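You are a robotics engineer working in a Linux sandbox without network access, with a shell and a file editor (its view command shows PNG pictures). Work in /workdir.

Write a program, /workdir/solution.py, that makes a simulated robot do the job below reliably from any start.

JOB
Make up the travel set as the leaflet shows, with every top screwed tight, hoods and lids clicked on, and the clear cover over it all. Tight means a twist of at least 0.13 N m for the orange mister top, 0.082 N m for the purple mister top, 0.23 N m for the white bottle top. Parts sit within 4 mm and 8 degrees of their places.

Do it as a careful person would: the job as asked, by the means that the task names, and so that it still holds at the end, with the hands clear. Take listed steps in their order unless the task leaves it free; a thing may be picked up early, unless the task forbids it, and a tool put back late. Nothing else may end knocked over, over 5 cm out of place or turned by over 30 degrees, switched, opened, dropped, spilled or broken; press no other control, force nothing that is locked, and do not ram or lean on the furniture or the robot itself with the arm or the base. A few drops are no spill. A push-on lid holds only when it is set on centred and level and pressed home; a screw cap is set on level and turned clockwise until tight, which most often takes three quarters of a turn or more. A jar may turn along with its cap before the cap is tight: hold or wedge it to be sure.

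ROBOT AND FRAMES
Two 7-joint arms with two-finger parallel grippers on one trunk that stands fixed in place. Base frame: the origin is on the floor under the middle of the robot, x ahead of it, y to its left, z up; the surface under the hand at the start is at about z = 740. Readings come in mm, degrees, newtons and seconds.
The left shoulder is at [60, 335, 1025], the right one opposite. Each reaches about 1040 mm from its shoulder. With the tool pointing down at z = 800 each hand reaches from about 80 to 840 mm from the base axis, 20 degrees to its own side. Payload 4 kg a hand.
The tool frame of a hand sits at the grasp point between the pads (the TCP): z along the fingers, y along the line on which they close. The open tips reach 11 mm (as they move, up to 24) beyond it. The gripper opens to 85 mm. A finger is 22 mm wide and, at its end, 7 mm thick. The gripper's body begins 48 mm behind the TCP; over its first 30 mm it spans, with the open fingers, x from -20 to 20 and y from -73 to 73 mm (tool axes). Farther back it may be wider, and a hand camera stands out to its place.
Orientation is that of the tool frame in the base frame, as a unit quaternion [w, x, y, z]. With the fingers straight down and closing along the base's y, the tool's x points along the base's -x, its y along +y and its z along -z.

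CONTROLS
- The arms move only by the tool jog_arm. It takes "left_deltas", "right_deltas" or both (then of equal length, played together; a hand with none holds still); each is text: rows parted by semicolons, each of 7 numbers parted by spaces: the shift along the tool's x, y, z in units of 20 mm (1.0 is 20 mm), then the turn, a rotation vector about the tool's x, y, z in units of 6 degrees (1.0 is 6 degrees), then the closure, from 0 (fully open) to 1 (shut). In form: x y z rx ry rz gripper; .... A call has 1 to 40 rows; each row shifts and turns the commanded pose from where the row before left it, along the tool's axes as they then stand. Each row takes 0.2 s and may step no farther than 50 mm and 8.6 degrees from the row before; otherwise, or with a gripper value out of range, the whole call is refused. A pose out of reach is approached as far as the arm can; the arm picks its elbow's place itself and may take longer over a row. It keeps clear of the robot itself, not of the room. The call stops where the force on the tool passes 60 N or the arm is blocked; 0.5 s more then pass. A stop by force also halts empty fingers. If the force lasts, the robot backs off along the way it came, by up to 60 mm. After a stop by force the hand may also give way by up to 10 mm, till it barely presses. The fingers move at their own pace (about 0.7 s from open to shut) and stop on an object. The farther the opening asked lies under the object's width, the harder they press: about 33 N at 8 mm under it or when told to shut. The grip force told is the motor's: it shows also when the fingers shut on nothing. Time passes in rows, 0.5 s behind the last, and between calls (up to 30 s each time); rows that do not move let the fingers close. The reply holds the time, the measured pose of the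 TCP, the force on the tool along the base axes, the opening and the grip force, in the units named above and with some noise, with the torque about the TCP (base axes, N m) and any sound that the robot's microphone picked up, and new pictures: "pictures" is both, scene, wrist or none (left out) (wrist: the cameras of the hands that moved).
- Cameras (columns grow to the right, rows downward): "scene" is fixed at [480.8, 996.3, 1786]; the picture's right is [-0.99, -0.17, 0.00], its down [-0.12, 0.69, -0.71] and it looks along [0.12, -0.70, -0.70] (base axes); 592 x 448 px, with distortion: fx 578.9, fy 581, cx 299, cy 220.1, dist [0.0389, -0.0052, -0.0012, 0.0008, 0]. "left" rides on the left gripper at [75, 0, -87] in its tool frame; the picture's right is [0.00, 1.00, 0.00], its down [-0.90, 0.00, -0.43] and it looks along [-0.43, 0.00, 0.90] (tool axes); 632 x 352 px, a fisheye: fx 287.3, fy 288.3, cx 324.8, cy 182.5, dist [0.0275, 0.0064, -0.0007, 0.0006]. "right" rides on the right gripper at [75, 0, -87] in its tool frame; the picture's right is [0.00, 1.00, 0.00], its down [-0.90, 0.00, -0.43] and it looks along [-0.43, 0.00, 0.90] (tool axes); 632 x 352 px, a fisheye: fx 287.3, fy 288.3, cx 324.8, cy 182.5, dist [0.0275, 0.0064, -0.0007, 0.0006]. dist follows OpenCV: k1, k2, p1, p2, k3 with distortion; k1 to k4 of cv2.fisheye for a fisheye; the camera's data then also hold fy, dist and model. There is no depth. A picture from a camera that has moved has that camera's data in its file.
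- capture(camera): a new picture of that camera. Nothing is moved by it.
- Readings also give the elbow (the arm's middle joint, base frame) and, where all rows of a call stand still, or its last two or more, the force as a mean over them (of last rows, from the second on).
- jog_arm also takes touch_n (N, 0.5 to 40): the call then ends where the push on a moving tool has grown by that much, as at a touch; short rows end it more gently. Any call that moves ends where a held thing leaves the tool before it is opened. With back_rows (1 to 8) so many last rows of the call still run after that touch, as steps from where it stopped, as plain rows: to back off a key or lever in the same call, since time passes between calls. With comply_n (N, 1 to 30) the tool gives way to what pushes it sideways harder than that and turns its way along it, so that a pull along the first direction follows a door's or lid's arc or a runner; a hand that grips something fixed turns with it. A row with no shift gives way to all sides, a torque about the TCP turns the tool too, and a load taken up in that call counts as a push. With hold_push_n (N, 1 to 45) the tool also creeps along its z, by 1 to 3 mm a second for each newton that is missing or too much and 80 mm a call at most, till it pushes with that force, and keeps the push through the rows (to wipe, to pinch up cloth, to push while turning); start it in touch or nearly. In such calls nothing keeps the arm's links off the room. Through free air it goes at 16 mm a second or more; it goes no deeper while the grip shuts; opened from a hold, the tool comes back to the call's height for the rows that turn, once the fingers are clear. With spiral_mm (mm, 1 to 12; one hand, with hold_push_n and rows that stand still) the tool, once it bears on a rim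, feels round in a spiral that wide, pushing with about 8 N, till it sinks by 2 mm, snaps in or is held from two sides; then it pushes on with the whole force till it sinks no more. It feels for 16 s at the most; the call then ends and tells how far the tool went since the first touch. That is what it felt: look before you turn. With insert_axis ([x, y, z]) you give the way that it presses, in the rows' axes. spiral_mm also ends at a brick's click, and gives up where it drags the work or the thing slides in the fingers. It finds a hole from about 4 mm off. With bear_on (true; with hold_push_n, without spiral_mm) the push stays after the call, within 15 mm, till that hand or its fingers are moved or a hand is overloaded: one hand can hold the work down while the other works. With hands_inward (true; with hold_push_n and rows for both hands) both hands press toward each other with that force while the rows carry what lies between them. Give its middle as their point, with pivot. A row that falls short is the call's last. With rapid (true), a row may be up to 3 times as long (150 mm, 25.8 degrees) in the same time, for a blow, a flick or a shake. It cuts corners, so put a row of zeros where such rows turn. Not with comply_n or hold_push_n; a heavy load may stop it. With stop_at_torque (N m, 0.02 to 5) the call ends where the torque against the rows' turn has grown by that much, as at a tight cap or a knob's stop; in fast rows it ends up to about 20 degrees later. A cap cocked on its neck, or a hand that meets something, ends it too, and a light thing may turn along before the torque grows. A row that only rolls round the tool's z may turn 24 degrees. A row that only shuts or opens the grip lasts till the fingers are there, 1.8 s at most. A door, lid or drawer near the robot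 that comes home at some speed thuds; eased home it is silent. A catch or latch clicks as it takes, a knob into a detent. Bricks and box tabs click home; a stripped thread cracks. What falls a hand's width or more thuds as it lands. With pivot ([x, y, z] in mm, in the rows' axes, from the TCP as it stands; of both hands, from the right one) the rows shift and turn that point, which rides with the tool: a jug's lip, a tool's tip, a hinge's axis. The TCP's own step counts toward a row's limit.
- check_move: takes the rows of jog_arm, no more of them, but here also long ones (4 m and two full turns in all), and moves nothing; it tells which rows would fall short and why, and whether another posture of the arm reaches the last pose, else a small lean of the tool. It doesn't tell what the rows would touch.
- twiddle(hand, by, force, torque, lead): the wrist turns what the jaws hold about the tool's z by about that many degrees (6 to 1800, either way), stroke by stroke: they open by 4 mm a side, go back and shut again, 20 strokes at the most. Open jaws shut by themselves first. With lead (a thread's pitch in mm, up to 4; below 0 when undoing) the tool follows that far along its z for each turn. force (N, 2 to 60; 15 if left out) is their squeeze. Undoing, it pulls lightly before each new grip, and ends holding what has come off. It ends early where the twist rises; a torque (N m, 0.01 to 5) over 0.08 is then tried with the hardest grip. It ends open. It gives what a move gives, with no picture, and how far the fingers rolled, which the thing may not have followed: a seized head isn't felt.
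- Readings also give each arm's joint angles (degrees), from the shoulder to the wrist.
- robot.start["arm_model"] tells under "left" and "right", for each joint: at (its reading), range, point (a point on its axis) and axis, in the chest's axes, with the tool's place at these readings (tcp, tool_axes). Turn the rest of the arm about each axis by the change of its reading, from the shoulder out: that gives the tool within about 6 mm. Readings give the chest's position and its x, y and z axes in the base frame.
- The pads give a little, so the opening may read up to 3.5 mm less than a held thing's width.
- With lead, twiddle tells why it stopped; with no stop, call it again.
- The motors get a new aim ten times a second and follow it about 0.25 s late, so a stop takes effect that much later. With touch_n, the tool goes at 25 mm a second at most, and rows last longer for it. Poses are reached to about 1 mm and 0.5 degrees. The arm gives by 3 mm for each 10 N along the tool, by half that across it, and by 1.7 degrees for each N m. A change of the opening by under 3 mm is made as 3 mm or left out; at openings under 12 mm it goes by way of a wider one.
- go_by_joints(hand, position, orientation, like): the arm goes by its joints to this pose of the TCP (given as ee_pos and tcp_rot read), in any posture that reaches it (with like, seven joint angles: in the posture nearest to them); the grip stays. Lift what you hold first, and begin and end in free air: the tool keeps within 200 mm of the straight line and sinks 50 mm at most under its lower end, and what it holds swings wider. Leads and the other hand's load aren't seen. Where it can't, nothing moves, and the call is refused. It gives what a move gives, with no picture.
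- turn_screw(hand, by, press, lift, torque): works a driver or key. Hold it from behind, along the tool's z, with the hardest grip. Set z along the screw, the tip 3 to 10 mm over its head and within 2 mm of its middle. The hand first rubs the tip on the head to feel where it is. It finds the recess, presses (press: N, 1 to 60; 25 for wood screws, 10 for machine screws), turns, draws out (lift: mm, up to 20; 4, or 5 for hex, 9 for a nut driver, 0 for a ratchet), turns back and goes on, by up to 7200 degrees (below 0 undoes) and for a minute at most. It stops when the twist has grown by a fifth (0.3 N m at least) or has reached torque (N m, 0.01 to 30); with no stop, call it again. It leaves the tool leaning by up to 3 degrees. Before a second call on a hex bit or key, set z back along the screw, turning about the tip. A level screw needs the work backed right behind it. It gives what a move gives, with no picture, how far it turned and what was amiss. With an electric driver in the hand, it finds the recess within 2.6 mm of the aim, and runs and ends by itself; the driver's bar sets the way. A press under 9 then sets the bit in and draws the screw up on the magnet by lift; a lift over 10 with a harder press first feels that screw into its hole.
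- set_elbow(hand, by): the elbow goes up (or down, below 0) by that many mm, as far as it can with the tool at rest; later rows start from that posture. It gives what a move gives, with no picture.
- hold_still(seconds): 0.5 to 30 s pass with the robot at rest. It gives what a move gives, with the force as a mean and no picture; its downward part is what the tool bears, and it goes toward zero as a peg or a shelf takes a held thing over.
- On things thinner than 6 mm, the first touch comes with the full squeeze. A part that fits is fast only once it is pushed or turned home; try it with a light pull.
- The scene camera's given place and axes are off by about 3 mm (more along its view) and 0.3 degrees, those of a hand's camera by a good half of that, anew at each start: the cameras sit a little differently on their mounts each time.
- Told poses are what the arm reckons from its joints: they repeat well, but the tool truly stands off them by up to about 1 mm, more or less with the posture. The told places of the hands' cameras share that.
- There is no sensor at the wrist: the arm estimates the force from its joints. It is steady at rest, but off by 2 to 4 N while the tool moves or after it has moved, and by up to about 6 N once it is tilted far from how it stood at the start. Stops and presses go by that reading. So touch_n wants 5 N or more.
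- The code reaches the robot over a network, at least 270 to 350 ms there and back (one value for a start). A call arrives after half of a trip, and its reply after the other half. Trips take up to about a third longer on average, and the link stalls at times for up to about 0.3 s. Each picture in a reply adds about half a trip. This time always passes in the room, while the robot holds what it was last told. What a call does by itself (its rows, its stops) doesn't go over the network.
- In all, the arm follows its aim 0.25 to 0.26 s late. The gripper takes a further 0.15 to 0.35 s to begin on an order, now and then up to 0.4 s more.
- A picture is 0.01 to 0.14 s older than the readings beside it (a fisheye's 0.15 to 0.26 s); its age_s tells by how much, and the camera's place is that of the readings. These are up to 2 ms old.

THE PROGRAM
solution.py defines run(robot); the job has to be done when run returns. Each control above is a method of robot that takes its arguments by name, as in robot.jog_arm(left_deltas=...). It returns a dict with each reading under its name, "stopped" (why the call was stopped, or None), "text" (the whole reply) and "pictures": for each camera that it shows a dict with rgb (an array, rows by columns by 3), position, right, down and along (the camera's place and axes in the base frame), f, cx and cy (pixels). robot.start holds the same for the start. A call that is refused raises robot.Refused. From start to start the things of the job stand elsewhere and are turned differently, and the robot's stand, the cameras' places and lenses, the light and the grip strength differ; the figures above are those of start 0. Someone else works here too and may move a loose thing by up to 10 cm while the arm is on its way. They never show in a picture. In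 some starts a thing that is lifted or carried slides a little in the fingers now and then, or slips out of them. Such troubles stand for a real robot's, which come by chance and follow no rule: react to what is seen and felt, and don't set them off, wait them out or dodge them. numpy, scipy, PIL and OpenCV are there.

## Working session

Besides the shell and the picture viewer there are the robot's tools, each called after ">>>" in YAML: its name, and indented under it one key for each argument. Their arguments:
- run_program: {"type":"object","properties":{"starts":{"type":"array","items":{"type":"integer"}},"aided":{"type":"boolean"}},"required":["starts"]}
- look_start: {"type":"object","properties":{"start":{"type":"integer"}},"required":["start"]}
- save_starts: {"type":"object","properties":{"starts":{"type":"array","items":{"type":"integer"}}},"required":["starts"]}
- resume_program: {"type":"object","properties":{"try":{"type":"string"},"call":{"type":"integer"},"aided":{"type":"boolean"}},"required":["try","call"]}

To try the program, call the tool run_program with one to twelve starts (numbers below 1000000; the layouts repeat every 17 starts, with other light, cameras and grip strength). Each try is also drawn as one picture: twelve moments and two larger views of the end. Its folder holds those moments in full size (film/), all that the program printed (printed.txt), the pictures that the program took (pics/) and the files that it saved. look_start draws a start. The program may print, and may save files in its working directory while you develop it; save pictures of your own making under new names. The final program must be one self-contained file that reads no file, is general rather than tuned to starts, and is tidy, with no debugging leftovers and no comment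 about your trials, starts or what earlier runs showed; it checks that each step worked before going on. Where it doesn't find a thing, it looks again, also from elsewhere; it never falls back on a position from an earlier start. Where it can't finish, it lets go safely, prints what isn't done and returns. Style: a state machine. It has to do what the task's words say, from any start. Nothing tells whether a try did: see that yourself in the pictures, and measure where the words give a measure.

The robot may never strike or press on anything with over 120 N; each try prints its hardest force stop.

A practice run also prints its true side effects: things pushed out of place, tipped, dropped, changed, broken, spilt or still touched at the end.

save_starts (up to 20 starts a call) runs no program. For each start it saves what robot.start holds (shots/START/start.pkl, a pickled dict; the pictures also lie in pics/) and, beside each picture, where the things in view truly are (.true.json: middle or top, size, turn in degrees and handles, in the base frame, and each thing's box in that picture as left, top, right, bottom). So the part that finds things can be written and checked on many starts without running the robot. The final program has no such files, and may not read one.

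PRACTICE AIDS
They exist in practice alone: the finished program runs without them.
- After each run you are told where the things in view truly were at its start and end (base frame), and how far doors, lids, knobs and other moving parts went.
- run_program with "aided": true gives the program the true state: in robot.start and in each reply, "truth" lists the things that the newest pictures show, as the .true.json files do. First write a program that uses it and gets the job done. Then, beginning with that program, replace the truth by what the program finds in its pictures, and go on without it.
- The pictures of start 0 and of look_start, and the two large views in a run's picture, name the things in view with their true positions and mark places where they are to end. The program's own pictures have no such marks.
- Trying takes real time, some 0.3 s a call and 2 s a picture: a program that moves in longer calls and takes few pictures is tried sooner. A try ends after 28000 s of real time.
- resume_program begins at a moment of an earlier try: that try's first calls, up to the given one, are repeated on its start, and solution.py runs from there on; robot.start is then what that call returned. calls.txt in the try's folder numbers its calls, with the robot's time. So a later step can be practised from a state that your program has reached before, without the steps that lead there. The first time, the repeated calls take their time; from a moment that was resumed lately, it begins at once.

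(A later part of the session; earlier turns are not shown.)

```bash
cd /workdir/dev/src; cat d_find.py
```

```text
class Chart:
    """A grid over part of the table, onto which pictures are laid out at a chosen height."""

    def __init__(self, low, high, pitch):
        self.pitch = pitch
        self.x, self.y = np.meshgrid(np.arange(low[0], high[0], pitch), np.arange(low[1], high[1], pitch))

    @classmethod
    def around(cls, xy, reach, pitch):
        return cls(np.subtract(xy[:2], reach), np.add(xy[:2], reach), pitch)

    def pixels(self, view, z):
        return view.project(np.stack([self.x, self.y, np.full_like(self.x, z)], -1))

    def offsets(self, reach):
        steps = np.arange(-math.ceil(reach / self.pitch), math.ceil(reach / self.pitch) + 1) * self.pitch
        return np.meshgrid(steps, steps)

    @staticmethod
    def average(values, free, kernel):
        """Mean of the visible values under a kernel at each place, and the share of the kernel that is visible."""
        kernel = (kernel / kernel.sum()).astype(np.float32)
        seen = cv2.filter2D(free, -1, kernel, borderType=cv2.BORDER_CONSTANT)
        return cv2.filter2D(values * free, -1, kernel, borderType=cv2.BORDER_CONSTANT) / (seen + 0.05), seen

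    def disc(self, view, likeness, radius, z):
        pixels = self.pixels(view, z)
        return self.average(view.sample(likeness, pixels), view.sample(view.free, pixels),
                            np.hypot(*self.offsets(radius)) <= max(radius, self.pitch))

    def ring(self, view, picture, radius, z):
        """How well the edges round each place follow a circle (-1 to 1), and the share of it that is visible."""
        pixels = self.pixels(view, z)
        image, free = view.sample(picture, pixels), view.sample(view.free, pixels)
        gx, gy = (cv2.Sobel(image, -1, a, 1 - a, scale=0.125 / self.pitch) for a in (1, 0))
        energy = (gx * gx + gy * gy).sum(2) + 0.04 ** 2
        dx, dy = self.offsets(radius + 2 * self.pitch)
        band = np.exp(-0.5 * ((np.hypot(dx, dy) - radius) / (0.6 * self.pitch)) ** 2)
        band, angle = (band / band.sum()).astype(np.float32), 2 * np.arctan2(dy, dx).astype(np.float32)
        fit = (cv2.filter2D((gx * gx - gy * gy).sum(2) / energy * free, -1, band * np.cos(angle))
               + cv2.filter2D(2 * (gx * gy).sum(2) / energy * free, -1, band * np.sin(angle)))
        seen = cv2.filter2D(free, -1, band, borderType=cv2.BORDER_CONSTANT)
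        return fit / (seen + 0.05), seen

    def weight(self, view, z):
        """Views from close above count most."""
        drop = max(view.origin[2] - z, 1.0)
        return (drop ** 2 / (drop ** 2 + (self.x - view.origin[0]) ** 2 + (self.y - view.origin[1]) ** 2)) ** 2

    def peaks(self, score, count, spacing):
        score, found = score.copy(), []
        for _ in range(count):
            index = np.unravel_index(np.argmax(score), score.shape)
            found.append((np.array([self.x[index], self.y[index]]), float(score[index])))
            score[np.hypot(self.x - self.x[index], self.y - self.y[index]) < spacing] = -1
        return found


def evidence(views, chart, kind, foot):
    """For each place of a chart, how much the views speak for such a thing standing there (0 to 1)."""
    total, weights = np.zeros_like(chart.x), 0.0
    levels = np.array((0.7, 0.8, 0.9) if kind in (DROPPER, SPATULA) else (0.15, 0.45, 0.7)) * kind.height
    for view in views:
        weight = chart.weight(view, foot + kind.height)
        if weight.max() < 0.1:
            continue
        likeness = view.likeness(kind.colour)
        discs = [chart.disc(view, likeness, (0.3 if kind is SPATULA else 0.85) * kind.radius_at(h), foot + h)
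                 for h in levels]
        picture = 3 * view.detail() if kind is MISTER else view.log
        rings = [chart.ring(view, picture, r, foot + h) for r, h in kind.rings]
        colour = np.mean([value for value, _ in discs], 0)
        shape = np.maximum(0, np.mean([value for value, _ in rings], 0)) if rings else colour
        weight = weight * np.mean([seen for _, seen in discs + rings], 0) ** 3
        total = total + weight * np.sqrt(np.maximum(0, colour * shape))
        weights = weights + weight
    return (total / (weights + 0.1)) ** 2


def find_fixture(views, chart, kind):
    """The likeliest place of a box-like thing, and how well it fits there (0 to 1)."""
    layers = []
    for *_, z in kind.marks:
        total, weights = 0.0, 0.0
        for view in views:
            pixels = chart.pixels(view, z)
            weight = chart.weight(view, z) * view.sample(view.free, pixels)
            total, weights = total + weight * view.sample(view.likeness(kind.colour), pixels), weights + weight
        layers.append((total / (weights + 0.01)).astype(np.float32))
    dx, dy = chart.offsets(max(math.hypot(max(-a, b), w / 2) for a, b, w, _ in kind.marks) + 12)
    best = (-1.0, None, None)
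    for yaw in np.arange(-90, 90, 3.0):
        u, v = np.tensordot(turn(-yaw)[:2, :2], (dx, dy), 1)
        score = 0.0
        for layer, (a, b, w, _) in zip(layers, kind.marks):
            out = np.maximum(np.abs(u - (a + b) / 2) - (b - a) / 2, np.abs(v) - w / 2)
            inside = np.clip(0.5 - out / chart.pitch, 0, 1)
            border = np.clip(0.5 - (out - 10) / chart.pitch, 0, 1) - inside
            kernel = inside / inside.sum() - 0.7 * border / border.sum()
            score = score + cv2.filter2D(layer, -1, kernel.astype(np.float32), borderType=cv2.BORDER_CONSTANT)
        (xy, value), = chart.peaks(score / len(layers), 1, 1)
        best = max(best, (value, xy, yaw), key=lambda entry: entry[0])
    return Thing(kind, best[1], TABLE, best[2]), best[0]


def fit_case(views, case, reaches=(9, 6, 4, 2.5, 1.5)):
    """Refines the place of the case by its plate and its wells. Returns it with the support."""
    rims = [circle(r, PLATE, int(12 + 1.5 * r)) for _, _, r, _ in WELLS]
    points, tangents = joined([rectangle(302, 126, PLATE, 5)]
                              + [(p + (*well[:2], 0), t) for (p, t), well in zip(rims, WELLS)])

    def model(values, _):
        axes = turn(values[2])
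        return points @ axes.T + point(values, values[3]), tangents @ axes.T, 1.0

    values, support = fit_edges(views, model, (*case.xy, case.yaw, 0.0), (8, 8, 4, 1), reaches)
    return Thing(CASE, values[:2], TABLE, values[2]), support


def fit_part(views, part, freedom, reaches=(3, 2, 1.5), heading=0.0, pivot=0.0):
    """Refines the place of a part by its edges. Returns it with the support.

    freedom is how far it may be expected to shift and to turn, about the point at the height of the pivot,
    along and about three axes: that of the heading, that across it and the vertical.
    """
    kind, frame, own = part.kind, turn(heading), part.frame
    edges = {view: outline(kind, (view.origin - part.centre()) @ own) for view in views}

    def placement(values):
        axes = Rotation.from_rotvec(frame @ values[3:6], degrees=True).as_matrix() @ own
        return part.centre(pivot) + frame @ values[:3] - pivot * axes[:, 2], axes

    def model(values, view):
        foot, axes = placement(values)
        points, tangents, shown = edges[view]
        outward = np.where(np.abs(tangents[:, 2:]) < 0.1, np.cross(tangents, UP), unit(points * (1, 1, 0)))
        return (points + values[6] * outward) @ axes.T + foot, tangents @ axes.T, shown

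    spin = freedom[5] if kind in (COVER, SPATULA) or not part.upright else 0.01
    values, support = fit_edges(views, model, np.zeros(7), (*freedom[:5], spin, 0.3), reaches)
    foot, axes = placement(values)
    spun = swung(axes[:, 2]).T @ axes[:, 0]
    yaw = part.yaw + wrap(azimuth(spun) - part.yaw)
    return Thing(kind, foot[:2], foot[2], yaw, tuple(axes[:, 2])), support


def best_fit(views, guesses, *arguments, **options):
    return max((fit_part(views, guess, *arguments, **options) for guess in guesses), key=lambda fit: fit[1])


def fit_swung(views, part, pivot, heading):
    """Finds a part that may have swung about the point at which fingers with some heading hold it."""
    ahead, across, _ = turn(heading).T
    guesses = []
    for pitch, shift, drop in itertools.product(range(-27, 28, 3), (-3, 0, 3), (0, 5)):
        axis = Rotation.from_rotvec(pitch * across, degrees=True).apply(part.axis)
        foot = part.centre(pivot) + shift * ahead - (pivot + drop) * axis
        guesses.append(replace(part, xy=foot[:2], foot=foot[2], axis=tuple(axis)))
    return best_fit(views, guesses, (2, 1.5, 2, 0.5, 2, 1), heading=heading, pivot=pivot)


def stands_in_place(view, part):
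    """Whether a view from above shows a part where it should be. A thin one may lean a little in its well."""
    guesses, play = [part], 0
    if part.kind in (DROPPER, SPATULA):
        guesses += [replace(part, axis=tuple(-attitude(heading, 4)[:, 2])) for heading in range(0, 360, 60)]
        play = 4
    seen, support = best_fit([view], guesses, (2, 2, 0.5, 1, 1, 3), (5, 3, 2, 1.5), pivot=part.kind.height)
    return support > 0.25 and apart(seen.top, part.xy) < 5 + play


class Search:
    """The search for a round part that may stand, lie or lean in any way, among things whose places are known."""

    def __init__(self, views, kind, things):
        self.kind, self.things = kind, things
        alike = [thing for thing in things if thing.kind.colour == kind.colour or kind is MISTER and thing.kind is not CASE]
        self.views = [view.without(alike) for view in views]
        self.maps = [self._maps(view) for view in self.views]
        self.random = np.random.default_rng(0)
        self.centre = (kind.height - kind.tail) / 2
        eyes = [self.centre * UP + 200 * np.array([math.sin(a), 0, math.cos(a)]) for a in np.radians(np.arange(0, 181, 5))]
        self.points, self.tangents, self.shown = map(np.array, zip(*(outline(kind, eye, 4.5) for eye in eyes)))
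        self.body = np.vstack([circle(0.7 * (3 if kind is SPATULA else kind.radius_at(h)), h, 5)[0] @ turn(12 * i)
                               for i, h in enumerate(np.quantile(kind.tinted, np.linspace(0, 1, 6)))])

    def _maps(self, view):
        """For each pixel the grain, the likeness to the part's colour, and whether it can be seen."""
        grain = view.grain()
        if self.kind is MISTER:
            # Clear plastic shows as a tangle of edges that run every way.
            tangle = (cv2.GaussianBlur(np.linalg.norm(grain, axis=2), (0, 0), 4)
                      - np.linalg.norm(cv2.GaussianBlur(grain, (0, 0), 4), axis=2))
            likeness = np.clip(10 * tangle - 0.2, 0, 1) * (view.log[..., 1] > view.table[1] - 0.7)
        else:
            likeness = view.likeness(self.kind.colour)
        return (np.dstack([grain, likeness, view.free]) * view.free[..., None]).astype(np.float32)

    def scores(self, middles, axes, blur):
        """How well each of many placements agrees with the edges and the colours in the views (0 to 1)."""
        edges = colours = weights = 0.0
        for view, maps in zip(self.views, self.maps):
            maps = cv2.GaussianBlur(maps, (0, 0), blur)
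            eye = view.origin - middles
            index = np.rint(np.degrees(np.arccos((unit(eye) * axes).sum(1))) / 5).astype(int)
            across = unit(np.cross(axes, eye))
            frames, feet = np.stack([np.cross(across, axes), across, axes], 1), (middles - self.centre * axes)[:, None]
            points, shown = feet + self.points[index] @ frames, self.shown[index]
            pixels = view.project(points)
            u, v = np.moveaxis(unit(view.project(points + 0.2 * self.tangents[index] @ frames) - pixels), -1, 0)
            seen, inside = view.sample(maps, pixels), view.sample(maps, view.project(feet + self.body @ frames))
            agreement = np.clip(2.5 * blur * ((v * v - u * u) * seen[..., 0] - 2 * u * v * seen[..., 1]), -0.3, 1)
            weight = (eye[:, 2] ** 2 / (eye ** 2).sum(1)) ** 2
            edges = edges + weight * (agreement * shown).sum(1) / (0.5 * shown.sum(1) + 0.5 * self.shown.sum(1).mean())
            colours = colours + weight * inside[..., 2].mean(1)
            weights = weights + weight * inside[..., 3].mean(1)
        return np.maximum(edges, 0) * np.sqrt(colours / (weights + 0.3)) / (weights + 0.3)

    def seeds(self, chart, count=120):
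        """The places where the part's colour is seen from all sides, other than inside known things."""
        levels, scores = np.arange(TABLE + 5, 880, 8.0), []
        likeness = [cv2.GaussianBlur(maps[..., 2:], (0, 0), 3) for maps in self.maps]
        for z in levels:
            total = sum(chart.weight(view, z)[..., None] * view.sample(image, chart.pixels(view, z))
                        for view, image in zip(self.views, likeness))
            scores.append(total[..., 0] / (total[..., 1] + 0.3) * (chart.x > TABLE_EDGE))
        places = np.stack(np.broadcast_arrays(chart.x, chart.y, levels[:, None, None]), -1).reshape(-1, 3)
        places, found = places[np.argsort(-np.ravel(scores))[:40 * count]], []
        for thing in self.things:
            places = places[thing.distance(places) > (-22 if thing.kind is CASE else 0)]
        while len(places) and len(found) < count:
            found.append(places[0])
            places = places[np.linalg.norm(places - places[0], axis=1) > 0.5 * self.kind.radius + 3]
        return np.reshape(found, (-1, 3))

    def grounded(self, middles, axes):
        """The placements, raised where they would reach into the table."""
        radii, heights = np.array(self.kind.profile).T
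        lowest = ((heights - self.centre) * axes[:, 2:] - radii * np.hypot(axes[:, :1], axes[:, 1:2])).min(1)
        return middles + np.maximum(0, TABLE - 1 - middles[:, 2] - lowest)[:, None] * UP

    @staticmethod
    def fittest(middles, axes, scores, count):
        """The best placements that differ from each other."""
        order, kept = np.argsort(-scores), []
        while len(order) and len(kept) < count:
            kept.append(order[0])
            order = order[(np.linalg.norm(middles[order] - middles[order[0]], axis=1) > 6) | (axes[order] @ axes[order[0]] < 0.95)]
        return middles[kept], axes[kept]

    def best(self, chart):
        """The likeliest placement and its score."""
        seeds, lever = np.repeat(self.seeds(chart), 50, 0), self.centre - np.mean(self.kind.tinted)
        if not len(seeds):
            return None, 0.0
        axes = unit(self.random.normal(size=seeds.shape) * np.resize([(1, 1, 0.2), (1, 1, 1), (0.1, 0.1, 1)], seeds.shape))
        middles = self.grounded(seeds + lever * axes, axes)
        scores = self.scores(middles, axes, 4.0)
        for count, step in zip(np.geomspace(150, 8, 10).astype(int), np.geomspace(1, 0.15, 10)):
            middles, axes = (np.repeat(values, 2400 // count, 0) for values in self.fittest(middles, axes, scores, count))
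            tinted, sway = middles - lever * axes, step * self.random.uniform(size=(len(axes), 1))
            axes = unit(axes + 0.4 * sway * self.random.normal(size=axes.shape))
            middles = tinted + 8 * sway * self.random.normal(size=axes.shape) + lever * axes
            axes[::4] *= -1
            middles = self.grounded(middles, axes)
            scores = self.scores(middles, axes, 0.5 + 3 * step)
        fits = [fit_part(self.views, Thing.about(self.kind, middle, axis), (2, 2, 2, 6, 6, 6), pivot=self.centre)[0]
                for middle, axis in zip(*self.fittest(middles, axes, scores, 6))]
        fits += [Thing.about(self.kind, fit.middle, -np.array(fit.axis)) for fit in fits]
        scores = self.scores(np.array([fit.middle for fit in fits]), np.array([fit.axis for fit in fits]), 0.9)
        return fits[np.argmax(scores)], scores.max()


class Table:
    """What is known of the things on the table."""

    WHOLE = Chart((480, -500), (960, 620), 3)
    FRONT = Chart((490, -480), (860, 440), 2)
    REACHABLE = Chart((490, -520), (900, 520), 4)

    def __init__(self):
        self.case = self.rack = None
        self.loose, self.placed, self.refuted = [], [], []

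    def things(self, without=None):
        things = [self.case, self.rack] + self.loose + [thing for _, thing in self.placed]
        return [thing for thing in things if thing is not None and thing is not without]

    def in_well(self, well):
        return [thing for at, thing in self.placed if at == well]

    def well(self, well, case=None):
        case = case or self.case
        return case.xy if well is None else case.at(*WELLS[well][:2])

    def move_case(self, case):
        self.case = case
        for well, thing in self.placed:
            thing.xy, thing.axis = self.well(well), tuple(UP)

    def _fit_case(self, views, case, *reaches):
        """Fits the case by what its contents leave in sight."""
        contents = [replace(thing, xy=self.well(well, case)) for well, thing in self.placed if well is not None]
        return fit_case([view.without(contents, 1) for view in views], case, *reaches)

    def find_case(self, views, chart):
        rough, _ = find_fixture(views, chart, CASE)
        if self.case:
            guesses = [self.case, replace(rough, yaw=self.case.yaw + wrap(rough.yaw - self.case.yaw, 180))]
        else:
            guesses = [rough, replace(rough, yaw=rough.yaw - 180)]
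        fits = [self._fit_case(sorted(views, key=lambda view: apart(view.origin, case.xy))[:4], case) for case in guesses]
        case, support = max(fits, key=lambda fit: fit[1])
        if support < 0.3:
            raise Trouble('the case is not to be seen')
        self.move_case(case)

    def refine_case(self, view):
        """Brings the place of the case up to date from a close view."""
        case, support = self._fit_case([view], self.case)
        if support < 0.5:
            self.find_case([view], Chart.around(self.case.xy, 290, 3))
            case, support = self._fit_case([view], self.case)
        if support < 0.4:
            raise Trouble('the case is not to be seen')
        self.move_case(case)

    def confirm_case(self, view):
        case, support = self._fit_case([view], self.case, (2.5, 1.5))
        if support < 0.45 or apart(case.xy, self.case.xy) > 4:
            raise Trouble('the case is not where it was seen')

    def read(self, views, wanted):
        """Finds the case, the rack and the parts that are still wanted (a list of kinds).

        A part that doesn't stand where it stood before may have fallen, and is doubtful.
        """
        self.find_case(views, self.WHOLE)
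        trusted = None if self.rack is None else [part for part in self.loose if part.in_order]
        self.loose = []
        bare = [view.without(self.things(self.rack)) for view in views]
        self._find_rack(bare, [kind for kind in RACK_HOLES if kind in wanted], trusted)
        cover, score = find_fixture(bare, self.WHOLE, COVER)
        covers = [cover] if COVER in wanted and score > 0.15 else []
        bare = [view.without([self.rack] + self.loose) for view in bare]
        self.loose += covers
        for kind in (kind for kind in LOOSE if kind in wanted):
            if kind is MISTER:
                bare = [view.without(covers) for view in bare]
            found = self._find_standing(bare, kind, wanted.count(kind), trusted)
            self.loose += found
            bare = [view.without(found) for view in bare]
        for kind in dict.fromkeys(wanted):
            if kind is not COVER and sum(part.kind is kind for part in self.loose) < wanted.count(kind):
                part, score = Search(views, kind, self.things() + self.refuted).best(self.REACHABLE)
                if score > 0.02:
                    self.loose.append(replace(part, doubtful=True))

    @staticmethod
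    def _sifted(finds, trusted):
        """The parts among some finds (part, score). More is asked of those in new places."""
        for part, _ in finds:
            part.doubtful = trusted is not None and not any(old.kind is part.kind and apart(old.xy, part.xy) < 8 for old in trusted)
        return [part for part, score in finds if score > (0.04 if not part.doubtful else 0.06 if part.kind is MISTER else 0.12)]

    def _find_rack(self, views, contents, trusted):
        rack, _ = find_fixture(views, self.WHOLE, RACK)
        if self.rack:
            yaws = [self.rack.yaw + wrap(rack.yaw - self.rack.yaw, 180)]
        else:
            yaws = [rack.yaw, rack.yaw - 180]
        options = []
        for turned in (replace(rack, yaw=yaw) for yaw in yaws):
            charts = [Chart.around(turned.at(RACK_HOLES[kind]), 14, 1) for kind in contents]
            peaks = [chart.peaks(evidence(views, chart, kind, kind.foot), 1, 1)[0] for chart, kind in zip(charts, contents)]
            finds = [(Thing(kind, xy, kind.foot, turned.yaw), score) for kind, (xy, score) in zip(contents, peaks)]
            options.append((sum(score for _, score in finds), turned, finds))
        _, self.rack, finds = max(options, key=lambda option: option[0])
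        self.loose += self._sifted(finds, trusted)

    def _find_standing(self, views, kind, count, trusted):
        chart = self.FRONT
        score = evidence(views, chart, kind, TABLE)
        ground = np.stack([chart.x, chart.y, np.full_like(chart.x, TABLE + 1)], -1)
        for thing in self.things() + [thing for thing in self.refuted if thing.kind is kind]:
            score[thing.distance(ground) < kind.radius - 5] = 0
        return self._sifted([(Thing(kind, xy), value) for xy, value in chart.peaks(score, count, 2 * kind.radius - 2)], trusted)

    def disturbed(self, view):
        """Whether a loose thing near the hand stands elsewhere than it did."""
        for thing in self.loose:
            if thing.kind is not COVER and thing.in_order and apart(thing.xy, view.origin) < 200:
                chart = Chart.around(thing.xy, 135, 2.5)
                score = evidence([view.without(self.things(thing))], chart, thing.kind, thing.foot)
                score[chart.x < TABLE_EDGE + 8] = 0
                away = np.hypot(chart.x - thing.xy[0], chart.y - thing.xy[1])
                if score[away < 112].max() > max(0.1, 3 * score[away < 9].max()):
                    return True
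        return False

    def examine(self, views, part):
        """Finds out from some close views how a doubtful part stands or lies. Returns it as it is."""
        kind = part.kind
        self.loose.remove(part)
        search = Search(views, kind, self.things())
        found, score = search.best(Chart.around(part.middle, 70, 4))
        if score > 0.06:
            guesses = [replace(found, yaw=yaw) for yaw in (range(0, 180, 20) if kind is SPATULA else (0,))]
            found, support = best_fit(search.views, guesses, (2, 2, 2, 4, 4, 8), pivot=search.centre)
        if score <= 0.06 or support < (0.3 if kind is MISTER else 0.42):
            self.refuted.append(part)
            raise Trouble('no %s is where one seemed to be' % kind.name)
        for level in (TABLE, PLATE):
            if -6 < found.surface()[:, 2].min() - level < 3.5:
                if abs(found.axis[2]) > 0.975 and kind not in RACK_HOLES:
                    found = Thing.about(kind, found.middle, np.sign(found.axis[2]) * UP)
                found = found.resting(level)
        self.loose.append(found)
        return found

    @staticmethod
    def locate(view, part):
        """Measures the place of a part in a close view from above."""
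        if part.upright:
            rough, score = Table._spot(view, part)
            guesses = [replace(rough, xy=rough.xy + shift) for shift in itertools.product((0, -2.5, 2.5), repeat=2)]
            found, support = best_fit([view], guesses, (3, 3, 0.3, 0.1, 0.1, 5), (4, 3, 2, 1.5))
        else:
            found, support = fit_part([view], part, (2, 2, 0.3, 1, 1, 3), (4, 3, 2, 1.5), pivot=np.mean(part.kind.tinted))
            score = support
        if score < 0.05 or support < 0.25:
            part.doubtful = True
            raise Trouble('the %s is not where it was seen' % part.kind.name)
        part.xy, part.yaw = found.xy, found.yaw
        if not part.upright:
            part.foot, part.axis = found.foot, found.axis

    @staticmethod
    def _spot(view, part):
        """The likeliest place, near the known one, of a standing part, and how well it fits there."""
        if part.kind is COVER:
            rough, score = find_fixture([view], Chart.around(part.xy, 70, 1.5), COVER)
            return replace(rough, yaw=part.yaw + wrap(rough.yaw - part.yaw, 180)), score
        chart = Chart.around(part.xy, 20 + part.kind.radius, 1)
        score = evidence([view], chart, part.kind, part.foot) * (np.hypot(chart.x - part.xy[0], chart.y - part.xy[1]) < 16)
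        crest = score >= 0.6 * score.max()
        return replace(part, xy=np.array([chart.x[crest].mean(), chart.y[crest].mean()])), score.max()
```

```bash
cd /workdir/dev/src; cat e_arm.py f_plan.py
```

```text
# ------------------------------------------------------------------------------------------------ moving

SHOULDERS = {'left': np.array([60.0, 335.0, 1025.0]), 'right': np.array([60.0, -335.0, 1025.0])}
REACH, FULL_REACH, UPPER_ARM, FOREARM, WRIST_BEND = 712.0, 724.0, 420.0, 314.0, 108.0


def bearing(side, xy):
    return azimuth(xy[:2] - SHOULDERS[side][:2])


@dataclass(frozen=True, eq=False)
class Pose:
    """Where the point between the finger tips is, and the hand's attitude."""
    grip: np.ndarray
    heading: float
    lean: float
    roll: float = 0.0

    @classmethod
    def of(cls, tcp, axes):
        heading = azimuth(axes[:, 1]) + 90
        x, _, z = turn(heading)[:, 0] @ axes
        return cls(tcp + GRIP_DEPTH * axes[:, 2], wrap(heading), azimuth((x, z)), -math.degrees(math.asin(axes[2, 1])))

    @property
    def axes(self):
        return attitude(self.heading, self.lean, self.roll)

    @property
    def tcp(self):
        return self.grip - GRIP_DEPTH * self.axes[:, 2]

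    @property
    def ahead(self):
        return turn(self.heading)[:, 0]

    def shifted(self, shift):
        return replace(self, grip=self.grip + shift)

    def over(self, xy):
        return replace(self, grip=point(xy, self.grip[2]))

    def at_height(self, z):
        return replace(self, grip=point(self.grip, z))

    def turn_to(self, other):
        """The changes of heading, lean and roll on the way to another pose. A wide turn goes by the front."""
        swing = wrap(other.heading - self.heading)
        swing = swing if abs(swing) < 120 else wrap(other.heading) - wrap(self.heading)
        return np.array([swing, other.lean - self.lean, other.roll - self.roll])

    def toward(self, other, share):
        return Pose(self.grip + share * (other.grip - self.grip),
                    *((self.heading, self.lean, self.roll) + share * self.turn_to(other)))

    def arm_line(self, side):
        """From a shoulder to the wrist."""
        return self.tcp - 309.5 * self.axes[:, 2] - SHOULDERS[side]

    def spare(self, side, reach=REACH):
        """How much is left of an arm's range here. It is less than 0 if the arm can't take this pose."""
        line = self.arm_line(side)
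        length = np.linalg.norm(line)
        at_wrist = math.acos(np.clip((FOREARM ** 2 + length ** 2 - UPPER_ARM ** 2) / (2 * FOREARM * length), -1, 1))
        bend = math.degrees(math.acos(self.axes[:, 2] @ unit(line)) - at_wrist)
        return min(reach - length, 2 * (length - 300), 4 * (WRIST_BEND - bend))

    def within_reach(self, side):
        """The same pose, leaned forward and drawn toward the shoulder as far as need be."""
        pose = replace(self, lean=max(self.lean, min(0.0, 0.4 * (self.grip[2] - 960))))
        x, y, z = pose.arm_line(side)
        share = min(1.0, math.sqrt(REACH ** 2 - z ** 2) / math.hypot(x, y))
        return pose.shifted((share - 1) * np.array([x, y, 0.0]))


PARKED = {'left': Pose(np.array([400.0, 450.0, 1040.0]), 20, 10),
          'right': Pose(np.array([400.0, -450.0, 1040.0]), -20, 10)}


class Arm:
    """One arm with its gripper and camera. It keeps track of the pose that it was last told."""

    def __init__(self, robot, side, reading):
        self.robot, self.side, self.reading = robot, side, reading
        self.width = min(85.0, self.opening)
        self.told_tcp, self.told_axes = self.tcp, self.axes
        self.parked, self.sounds = False, []
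        self.camera_offset, self.white = np.zeros(3), None

    def read(self, name):
        return np.array(self.reading['%s_%s' % (self.side, name)], float)

    @property
    def tcp(self):
        return self.read('ee_pos')

    @property
    def axes(self):
        return Rotation.from_quat(np.roll(self.read('tcp_rot'), -1)).as_matrix()

    @property
    def pose(self):
        return Pose.of(self.tcp, self.axes)

    @property
    def told(self):
        return Pose.of(self.told_tcp, self.told_axes)

    @property
    def opening(self):
        return float(self.read('opening'))

    @property
    def push(self):
        return self.read('wrist_force')[2]

    @property
    def holding(self):
        return self.opening > self.width + 1.8

    @property
    def heard_click(self):
        return any('snap' in text or 'click' in text for text in self.sounds)

    def hulls(self):
        """Sets of points whose convex hulls cover the fingers."""
        return [self.tcp + corners @ self.axes.T for corners in finger_corners(self.opening)]

    def resync(self, share=1.0):
        """Takes the measured pose for the told one, so that the next move makes up for the difference."""
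        error = Rotation.from_matrix(self.axes @ self.told_axes.T).as_rotvec()
        self.told_tcp = self.told_tcp + share * (self.tcp - self.told_tcp)
        self.told_axes = Rotation.from_rotvec(share * error).as_matrix() @ self.told_axes

    def _note(self, reply):
        self.reading.clear()
        self.reading.update(reply)
        self.sounds += [text for text in reply['text'].splitlines() if text.startswith('heard')]

    def move(self, *stages, pace=35.0, swing=7.5, rest=0, **options):
        """Goes through stages, each a pose or an opening. Returns whether a touch, if allowed for, ended the move."""
        self.parked = False
        rows = []
        for stage in stages:
            if isinstance(stage, Pose):
                start = self.told
                angle = np.linalg.norm(start.turn_to(stage))
                count = max(1, math.ceil(max(np.linalg.norm(stage.grip - start.grip) / pace, angle / swing)))
                rows += [self._row(start.toward(stage, (i + 1) / count)) for i in range(count)]
            else:
                self.width = min(85.0, max(0.0, stage))
                rows.append(self._row())
        rows += [self._row()] * rest
        for first in range(0, len(rows), 40):
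            self._note(self.robot.jog_arm(**{self.side + '_deltas': '; '.join(rows[first:first + 40])}, **options))
            stopped = self.reading['stopped']
            if stopped or 'out of reach' in self.reading['text']:
                self.resync()
                if stopped and options.keys() & {'touch_n', 'spiral_mm'} and 'held thing left' not in stopped:
                    return True
                raise Trouble('the %s arm stopped: %s' % (self.side, stopped or 'out of reach'))
        return False

    def _row(self, pose=None):
        row = np.zeros(6)
        if pose is not None:
            row[:3] = self.told_axes.T @ (pose.tcp - self.told_tcp) / 20
            row[3:] = Rotation.from_matrix(self.told_axes.T @ pose.axes).as_rotvec(degrees=True) / 6
            self.told_tcp, self.told_axes = pose.tcp, pose.axes
        return ' '.join('%.5f' % value for value in (*row, 1 - self.width / 85))

    def line_up(self, pose, tolerance, spot=(0.0, 0.0, GRIP_DEPTH)):
        """Comes down to a pose again and again, till a spot (tool frame) is where it should be, seen from above."""
        for _ in range(6):
            self.move(pose.shifted(8 * UP), pose, pace=8)
            if apart(self.tcp + self.axes @ spot, pose.tcp + pose.axes @ spot) < tolerance:
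                return
            self.resync(0.75)

    def rise(self, height=TRAVEL_HEIGHT):
        """Goes straight up out of the work, and on to a height at which nothing is in the way."""
        self.resync()
        if self.told.grip[2] < height - 5:
            heights = np.arange(self.told.grip[2], height, 30)[1:]
            self.move(*(self.told.at_height(z).within_reach(self.side) for z in (*heights, height)))

    def travel(self, pose):
        """A long move through free air, into a posture that suits the work."""
        self.rise()
        self.parked = False
        first_joint = (1 if self.side == 'right' else -1) * bearing(self.side, pose.grip) - 35
        for lean in np.linspace(pose.lean, 20, 4):
            pose = replace(pose, lean=lean).within_reach(self.side)
            try:
                self._note(self.robot.go_by_joints(
                    hand=self.side, position=pose.tcp.tolist(), like=[first_joint, 40, -60, 100, 70, 45, -60],
                    orientation=np.roll(Rotation.from_matrix(pose.axes).as_quat(), 1).tolist()))
                break
            except self.robot.Refused:
                self.move(self.told.toward(PARKED[self.side], 0.3).within_reach(self.side))
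        else:
            raise Trouble('the %s arm finds no way' % self.side)
        self.resync()
        if self.reading['stopped']:
            raise Trouble('the %s arm stopped: %s' % (self.side, self.reading['stopped']))

    def park(self):
        if not self.parked:
            self.travel(PARKED[self.side])
            self.parked = True

    def look(self, *stages):
        """Takes a picture, at rest at the end of a move."""
        self.move(*stages, rest=2, pictures='wrist')
        pictures = self.reading.get('pictures') or {}
        if self.side not in pictures:
            pictures = self.robot.capture(camera=self.side)['pictures']
        return View(pictures[self.side], self.tcp, self.axes, self.opening, self.camera_offset, self.white)

    def calibrate(self, views):
        """Learns the camera's true place and its colour cast from some views, and gives them back corrected."""
        self.camera_offset, self.white = camera_offset(views), np.median([view.table for view in views], 0)
        return [View(view.picture, view.tcp, view.tool, view.opening, self.camera_offset, self.white) for view in views]


class Load:
    """A part as it sits in a hand, in the tool's frame."""

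    def __init__(self, part, tcp, axes):
        self.kind, self.surface = part.kind, (part.surface() - tcp) @ axes
        self.foot, self.axis = axes.T @ (part.centre() - tcp), axes.T @ part.axis
        self.yaw = part.yaw - Pose.of(tcp, axes).heading

    @classmethod
    def gripped(cls, part, pose):
        """A part that the fingers have closed on, and so have brought into the plane midway between them."""
        across, axis = pose.axes[:, 1], np.array(part.axis)
        middle = part.middle - across * (across @ (part.middle - pose.grip))
        yaw = pose.heading + 90 if part.kind is SPATULA else part.yaw
        return cls(Thing.about(part.kind, middle, unit(axis - across * (across @ axis)), yaw), pose.tcp, pose.axes)

    def at(self, tcp, axes):
        foot = tcp + axes @ self.foot
        return Thing(self.kind, foot[:2], foot[2], self.yaw + Pose.of(tcp, axes).heading, tuple(axes @ self.axis))

    def pose(self, thing, heading, roll=0.0):
        """The hand's pose in which the part is where a thing stands."""
        lean = wrap(math.degrees(math.atan2(self.axis[0], -self.axis[2])) - pitch_of(thing.axis, heading))
        return Pose(thing.centre() - attitude(heading, lean, roll) @ (self.foot - (0, 0, GRIP_DEPTH)), heading, lean, roll)


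# ---------------------------------------------------------------------------------------------- planning

@dataclass(frozen=True)
class Hold:
    """How a part sits in a hand.

    With the part upright the hand has this lean, and the point between its tips is at this height over the
    part's foot and this far short of its axis.
    """
    lean: float
    height: float
    short: float = 0.0

    def pose(self, thing, heading, roll=0.0):
        pitch = pitch_of(thing.axis, heading)
        grip = thing.centre(self.height) - self.short * attitude(heading, -pitch, roll)[:, 0]
        return Pose(grip, heading, wrap(self.lean - pitch), roll)

    def contact(self, span):
        """The length along which the pads touch a stretch of the part."""
        heights = np.arange(*span) + 0.5
        x, _, z = attitude(0, self.lean).T @ (np.full_like(heights, self.short), 0 * heights, heights - self.height)
        return np.count_nonzero((np.abs(x) < 10.5) & (z < 10.5) & (z > -26))


@dataclass(frozen=True)
class Grasp:
    """How a kind of thing is taken.

    It has its width over a span of heights. Standing, it is gripped at one height and with one of the leans.
    Set down at one of the tilts it stands, falls onto its foot, or lies.
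    """
    width: float
    span: tuple
    height: float
    leans: tuple = (37, 30, 44, 23, 14, 5)
    tilts: tuple = (0, 90)
    squeeze: float = 9.0

    @property
    def wide(self):
        return self.width + 13

    @property
    def loose(self):
        return self.width + 7

    @property
    def usual(self):
        """The holds for a standing part, each with its merit."""
        return [(-1.5 * rank, Hold(lean, self.height)) for rank, lean in enumerate(self.leans)]

    @property
    def possible(self):
        """All holds in which the pads have enough of the part, each with its merit."""
        low, high = self.span
        heights = np.linspace(low - 6, high + 6, 7)
        holds = [Hold(*values) for values in itertools.product(range(-175, 180, 10), heights, np.linspace(-10, 10, 7))]
        return [(min(hold.contact(self.span), 20) / 3 - abs(hold.height - (low + high) / 2) / 12, hold)
                for hold in holds if hold.contact(self.span) >= 6]


GRASPS = {MISTER: Grasp(33, (4, 66), 60), CAP: Grasp(27, (0, 22), 19, tilts=(0, 20, 90)),
          POT: Grasp(42.6, (0, 21), 28.5, (25, 32, 18, 8), (0, 25, 90)),
          LID: Grasp(45, (0, 11), 17, (25, 32, 39, 15, 5), (0, 45, 65, 86)),
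          FUNNEL: Grasp(11, (36, 54), 52, (25, 32, 18, 8), (0, 35, 110)),
          DROPPER: Grasp(14, (57, 78), 70, (18, 24, 30), (90,)), SPATULA: Grasp(16, (53, 78), 68, (18, 24, 30), (90,)),
          COVER: Grasp(15.5, (115, 131), 131, (50, 44, 56), (0,), 12),
          **dict.fromkeys((GREEN, YELLOW, PINK), Grasp(36, (4, 62), 55)),
          **dict.fromkeys((ORANGE_TOP, PURPLE_TOP), Grasp(24, (0, 16), 17.5, tilts=(90,))),
          **dict.fromkeys((ORANGE_HOOD, PURPLE_HOOD), Grasp(22, (0, 24), 19, tilts=(0, 15, 90), squeeze=5))}
# A part that is set down with a greater tilt stays lying.
LYING = 80.0
# The hand that holds a bottle in its well does so with the very tips, this far short of the bottle's axis.
HOLD_BACK = 4.0


@dataclass(frozen=True)
class Step:
    """A part and its well. Heights of its foot: on the rim, set in, and fastened by a twist (N m) or a click."""
    kind: object
    well: int
    rim: float
    seat: float
    home: float = None
    twist: float = None

    def __str__(self):
        return self.kind.name + ('' if self.well is None else ' at well %d' % (self.well + 1))


STEPS = (*(Step(kind, well, PLATE, 748) for well, kind in enumerate((MISTER, MISTER, GREEN, YELLOW, PINK))),
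         Step(ORANGE_TOP, 0, 838, 828, 824.5, 0.13), Step(PURPLE_TOP, 1, 838, 828, 824.5, 0.082),
         Step(ORANGE_HOOD, 0, 862.5, 843, 842), Step(PURPLE_HOOD, 1, 862.5, 843, 842),
         *(Step(CAP, well, 834, 825, 821, 0.23) for well in (2, 3, 4)),
         *(Step(POT, well, PLATE, 758) for well in (5, 6)), *(Step(LID, well, 788, 782, 779) for well in (5, 6)),
         Step(FUNNEL, 7, PLATE, 758), Step(DROPPER, 8, PLATE, 748), Step(SPATULA, 9, PLATE, 748),
         Step(COVER, None, PLATE, 761))


def hand_at(pose, opening):
    return pose.tcp + hand_points(round(opening)) @ pose.axes.T


def clearance(points, things, floor=TABLE):
    """The least distance of some points from the table and the things on it."""
    points = points[(points[:, 2] < 900) & (points[:, 0] > TABLE_EDGE - 25)]
    gaps = [25.0, points[:, 2].min(initial=900) - floor]
    for thing in things:
        reach = 175 if isinstance(thing.kind, Fixture) else 50 if thing.upright else 125
        near = points[np.abs(points[:, :2] - thing.xy).max(1) < reach]
        if len(near) and min(gaps) > 0:
            gaps.append(thing.distance(near).min())
    return min(gaps)


def around(xy, things):
    """The things other than the part that stands at a place."""
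    return [thing for thing in things if apart(thing.xy, xy) > 8 or thing.kind in (CASE, RACK)]


def headings(side, thing):
    """The headings of a hand whose fingers close squarely on a thing."""
    toward = bearing(side, thing.xy)
    if thing.kind in (SPATULA, COVER) and thing.tilt < 45:
        options = thing.yaw + np.array((90, 270) if thing.kind is SPATULA else (0, 180))
    elif thing.upright:
        options = toward + np.arange(-72, 73, 8)
    else:
        turns = np.arange(0, 360, 10)
        options = azimuth(thing.axis) + turns[np.abs(np.sin(np.radians(turns))) * math.hypot(*thing.axis[:2]) < 0.14]
    return [toward + aside for aside in wrap(options - toward) if abs(aside) <= 100]


def straight_rise(kind):
    """How far a part is lifted straight up, to come clear of its neighbours."""
    return 60 + 0.6 * kind.tail


def rate(side, pose, opening, thing, others):
    """How good a pose on a thing is to work in. It is less than 0 if the hand doesn't fit or can't rise from there."""
    rise = 1005 - pose.grip[2] if thing.kind is COVER else straight_rise(thing.kind)
    spare = min(pose.spare(side), pose.shifted(rise * UP).spare(side, FULL_REACH))
    if spare < 0 or not -46 < pose.lean < 71:
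        return -1
    points = hand_at(pose, opening)
    if clearance(points, others if thing.kind is COVER else [thing] + others) < 1:
        return -1
    beside = [other for other in others if other.distance(point(pose.grip, TABLE)) > 0]
    aside = wrap(pose.heading - bearing(side, pose.grip))
    return (min(clearance(points, beside, 0), 12) + 4 * min(spare / 120, 1) + 3 * math.cos(math.radians(aside)) ** 3
            + 6 - abs(pose.roll) / 3)


def best_pose(side, thing, hold, opening, things, rolls=(0,)):
    """The best pose of a hand with a hold on a thing, after its rating."""
    others = around(thing.xy, things)
    poses = [hold.pose(thing, heading, roll) for heading in headings(side, thing) for roll in rolls]
    return max([(-1, None)] + [(rate(side, pose, opening, thing, others), pose) for pose in poses], key=lambda entry: entry[0])


def ways_to_take(part, holds, things):
    """The best ways to take a part, two for each hand and lean: (rating, merit, side, hold, pose)."""
    ways, rolls = {}, (0, 16, -16) if abs(part.tilt - 90) < 10 else (0,)
    for side, (merit, hold) in itertools.product(HANDS, sorted(holds, key=lambda entry: -entry[0])):
        found = ways.setdefault((side, hold.lean), [])
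        if len(found) < 2:
            rating, pose = best_pose(side, part, hold, GRASPS[part.kind].wide, things, rolls)
            if rating >= 0:
                found.append((rating, merit, side, hold, pose))
    return [way for found in ways.values() for way in found]


@dataclass(frozen=True)
class Transfer:
    """A hand, its hold, its poses for taking a part and for leaving it, and the part as it is left."""
    side: str
    hold: Hold
    take: Pose
    leave: Pose
    end: Thing


def best_transfer(ways, end, things):
    """The best of some ways to take a part that also serves for leaving it as the end stands. None if there is none."""
    plans = []
    for first, merit, side, hold, take in ways:
        second, leave = best_pose(side, end, hold, GRASPS[end.kind].loose, things)
        if second >= 0:
            plans.append((min(first, second) + 0.3 * max(first, second) + merit, Transfer(side, hold, take, leave, end)))
    return max(plans, key=lambda plan: plan[0])[1] if plans else None


def direct_transfer(part, goal, things):
    """The transfer that takes a part to its goal in one go, if there is one."""
    grasp = GRASPS[part.kind]
    plan = best_transfer(ways_to_take(part, grasp.usual, things), goal, things) if part.tilt < 20 else None
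    if plan is None and 0 not in grasp.tilts:
        holds = [(merit - hold.lean / 10, hold) for merit, hold in grasp.possible if 0 < hold.lean < 70]
        plan = best_transfer(ways_to_take(part, holds, things), goal, things)
    return plan


def free_spots(part, things, tilt=0.0):
    """The part, imagined with a tilt at the roomiest free places of the table's front, the best first."""
    chart, spots = Chart((TABLE_EDGE - 10, -500), (900, 500), 5), []
    ground = np.stack([chart.x, chart.y, np.full_like(chart.x, TABLE)], -1)
    room = np.min([chart.x - TABLE_EDGE] + [thing.distance(ground) for thing in things], 0).astype(np.float32)
    for yaw in range(0, 360, 45) if tilt else (0, -45, -90) if part.kind is COVER else (0,):
        model = Thing.about(part.kind, np.zeros(3), -attitude(yaw, -tilt)[:, 2], yaw).resting(TABLE)
        shadow = np.zeros((81, 81), np.uint8)
        cv2.fillConvexPoly(shadow, cv2.convexHull(np.round(model.surface()[:, :2] / chart.pitch + 40).astype(np.int32)), 1)
        left = cv2.erode(room, shadow)
        score = np.minimum(left, 50) + 30 - 0.03 * np.hypot(chart.x - part.xy[0], chart.y - part.xy[1])
        score *= (left > (25 if tilt else 12)) * (chart.x < 700) * (np.abs(chart.y) < 340)
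        spots += [(value, replace(model, xy=model.xy + xy)) for xy, value in chart.peaks(score, 6 if tilt else 14, 45) if value > 0]
    return [spot for _, spot in sorted(spots, key=lambda entry: -entry[0])]


def plan_transfer(part, goal, things, tilts):
    """The next move of a part: to its goal, or else to a spot, at one of some tilts, from which it gets there.

    None if there is no such move.
    """
    grasp, plan = GRASPS[part.kind], direct_transfer(part, goal, things)
    if plan or not tilts:
        return plan
    holds = [(merit + 8 * part.upright, hold) for merit, hold in grasp.usual]
    ways = ways_to_take(part, holds + (grasp.possible if part.kind is not COVER else []), things)
    for tilt in tilts:
        plans = (best_transfer(ways, spot, things) for spot in free_spots(part, things, tilt))
        for plan in itertools.islice(filter(None, plans), 8):
            spot = plan.end
            if tilt < LYING and plan_transfer(settled(spot), goal, things, ()):
                return plan
            if tilt > LYING and plan_transfer(spot, goal, things, [other for other in tilts if other < LYING]):
                return plan
    return None


def plan_setting_down(begun, load, part, goal, things):
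    """Leads a transfer that has begun to a spot from which the part gets to its goal. None if there is no such spot."""
    for spot in free_spots(part, things, GRASPS[part.kind].tilts[0]):
        plan = best_transfer([(0, 0, begun.side, load, begun.take)], spot, things)
        if plan and direct_transfer(spot, goal, things):
            return plan
    return None


def settled(part):
    """A tilted part as it stands on the table once it has fallen onto its foot."""
    return Thing(part.kind, part.middle[:2], TABLE, part.yaw)


def clear_height(start, end, opening, things, load=None, margin=10):
    """The lowest height, from that of the end on, at which the hand and its load (tool frame) get from start to end."""
    shares = np.linspace(0, 1, 2 + int(apart(start.grip, end.grip) / 15 + np.linalg.norm(start.turn_to(end)) / 8))
    height = end.grip[2]
    for pose in (start.toward(end, share) for share in shares):
        while height < 1020:
            level = pose.at_height(height)
            points = [hand_at(level, opening)] + ([] if load is None else [level.tcp + load @ level.axes.T])
            if clearance(np.vstack(points), things) >= margin:
                break
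            height += 3
    return height


def viewpoints(side, part, things):
    """Poses from which a hand's camera sees a part from close by and from several sides."""
    heading, poses = bearing(side, part.middle), []
    for farthest, aside in ((100, 0), (25, 90), (-25, 0), (25, -90)):
        for back in range(farthest, farthest - 76, -15):
            camera, lean = part.middle + turn(heading) @ (-back, aside, 175), 25 + back / 4
            pose = Pose(camera - attitude(heading, lean) @ CAMERA, heading, lean).within_reach(side)
            if pose.spare(side, FULL_REACH) > 0:
                break
        poses.append(pose)
    height = max(850, part.highest + 60, *(clear_height(a, b, 85, things, margin=25) for a, b in zip(poses, poses[1:])))
    return [pose.at_height(height).within_reach(side) for pose in poses]


def plan_screwing(top, case, things):
    """Chooses the hand that turns a top and the ends of its stroke, and the other hand's pose on the bottle."""
    grasp, plans = GRASPS[top.kind], []
    others = around(top.xy, things)
    across = wrap(case.yaw + 90, 180)
    for side, away in (('left', 1), ('right', -1)):
        holds = [Pose(point(top.xy, 795), across + away * angle, 70) for angle in range(20, -11, -5)]
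        holds = [pose.shifted(-HOLD_BACK * pose.ahead) for pose in holds]
        hold = next((pose for pose in holds if clearance(hand_at(pose, 45), others) > 4), None)
        if hold is None:
            continue
        other_hand = cKDTree(hand_at(hold, 36))
        for lean in (40, 46, 52, 58):
            stroke = []
            for heading in np.sort(hold.heading - away * np.arange(68, 121, 2.5))[::-1]:
                pose = Pose(point(top.xy, top.foot + grasp.height), heading, lean)
                points = hand_at(pose.shifted(-4 * UP), grasp.loose)
                fits = (pose.shifted(20 * UP).spare(side) > 0 and clearance(points, others) > 4
                        and other_hand.query(points, distance_upper_bound=20)[0].min() > 8)
                stroke = stroke + [pose] if fits else []
                if len(stroke) > 4:
                    plans.append((len(stroke) - 0.1 * lean, side, stroke[0], stroke[-1], hold))
    if not plans:
        raise Trouble('the hands have no room to screw on the ' + top.kind.name)
    return max(plans, key=lambda plan: plan[0])[1:]
```

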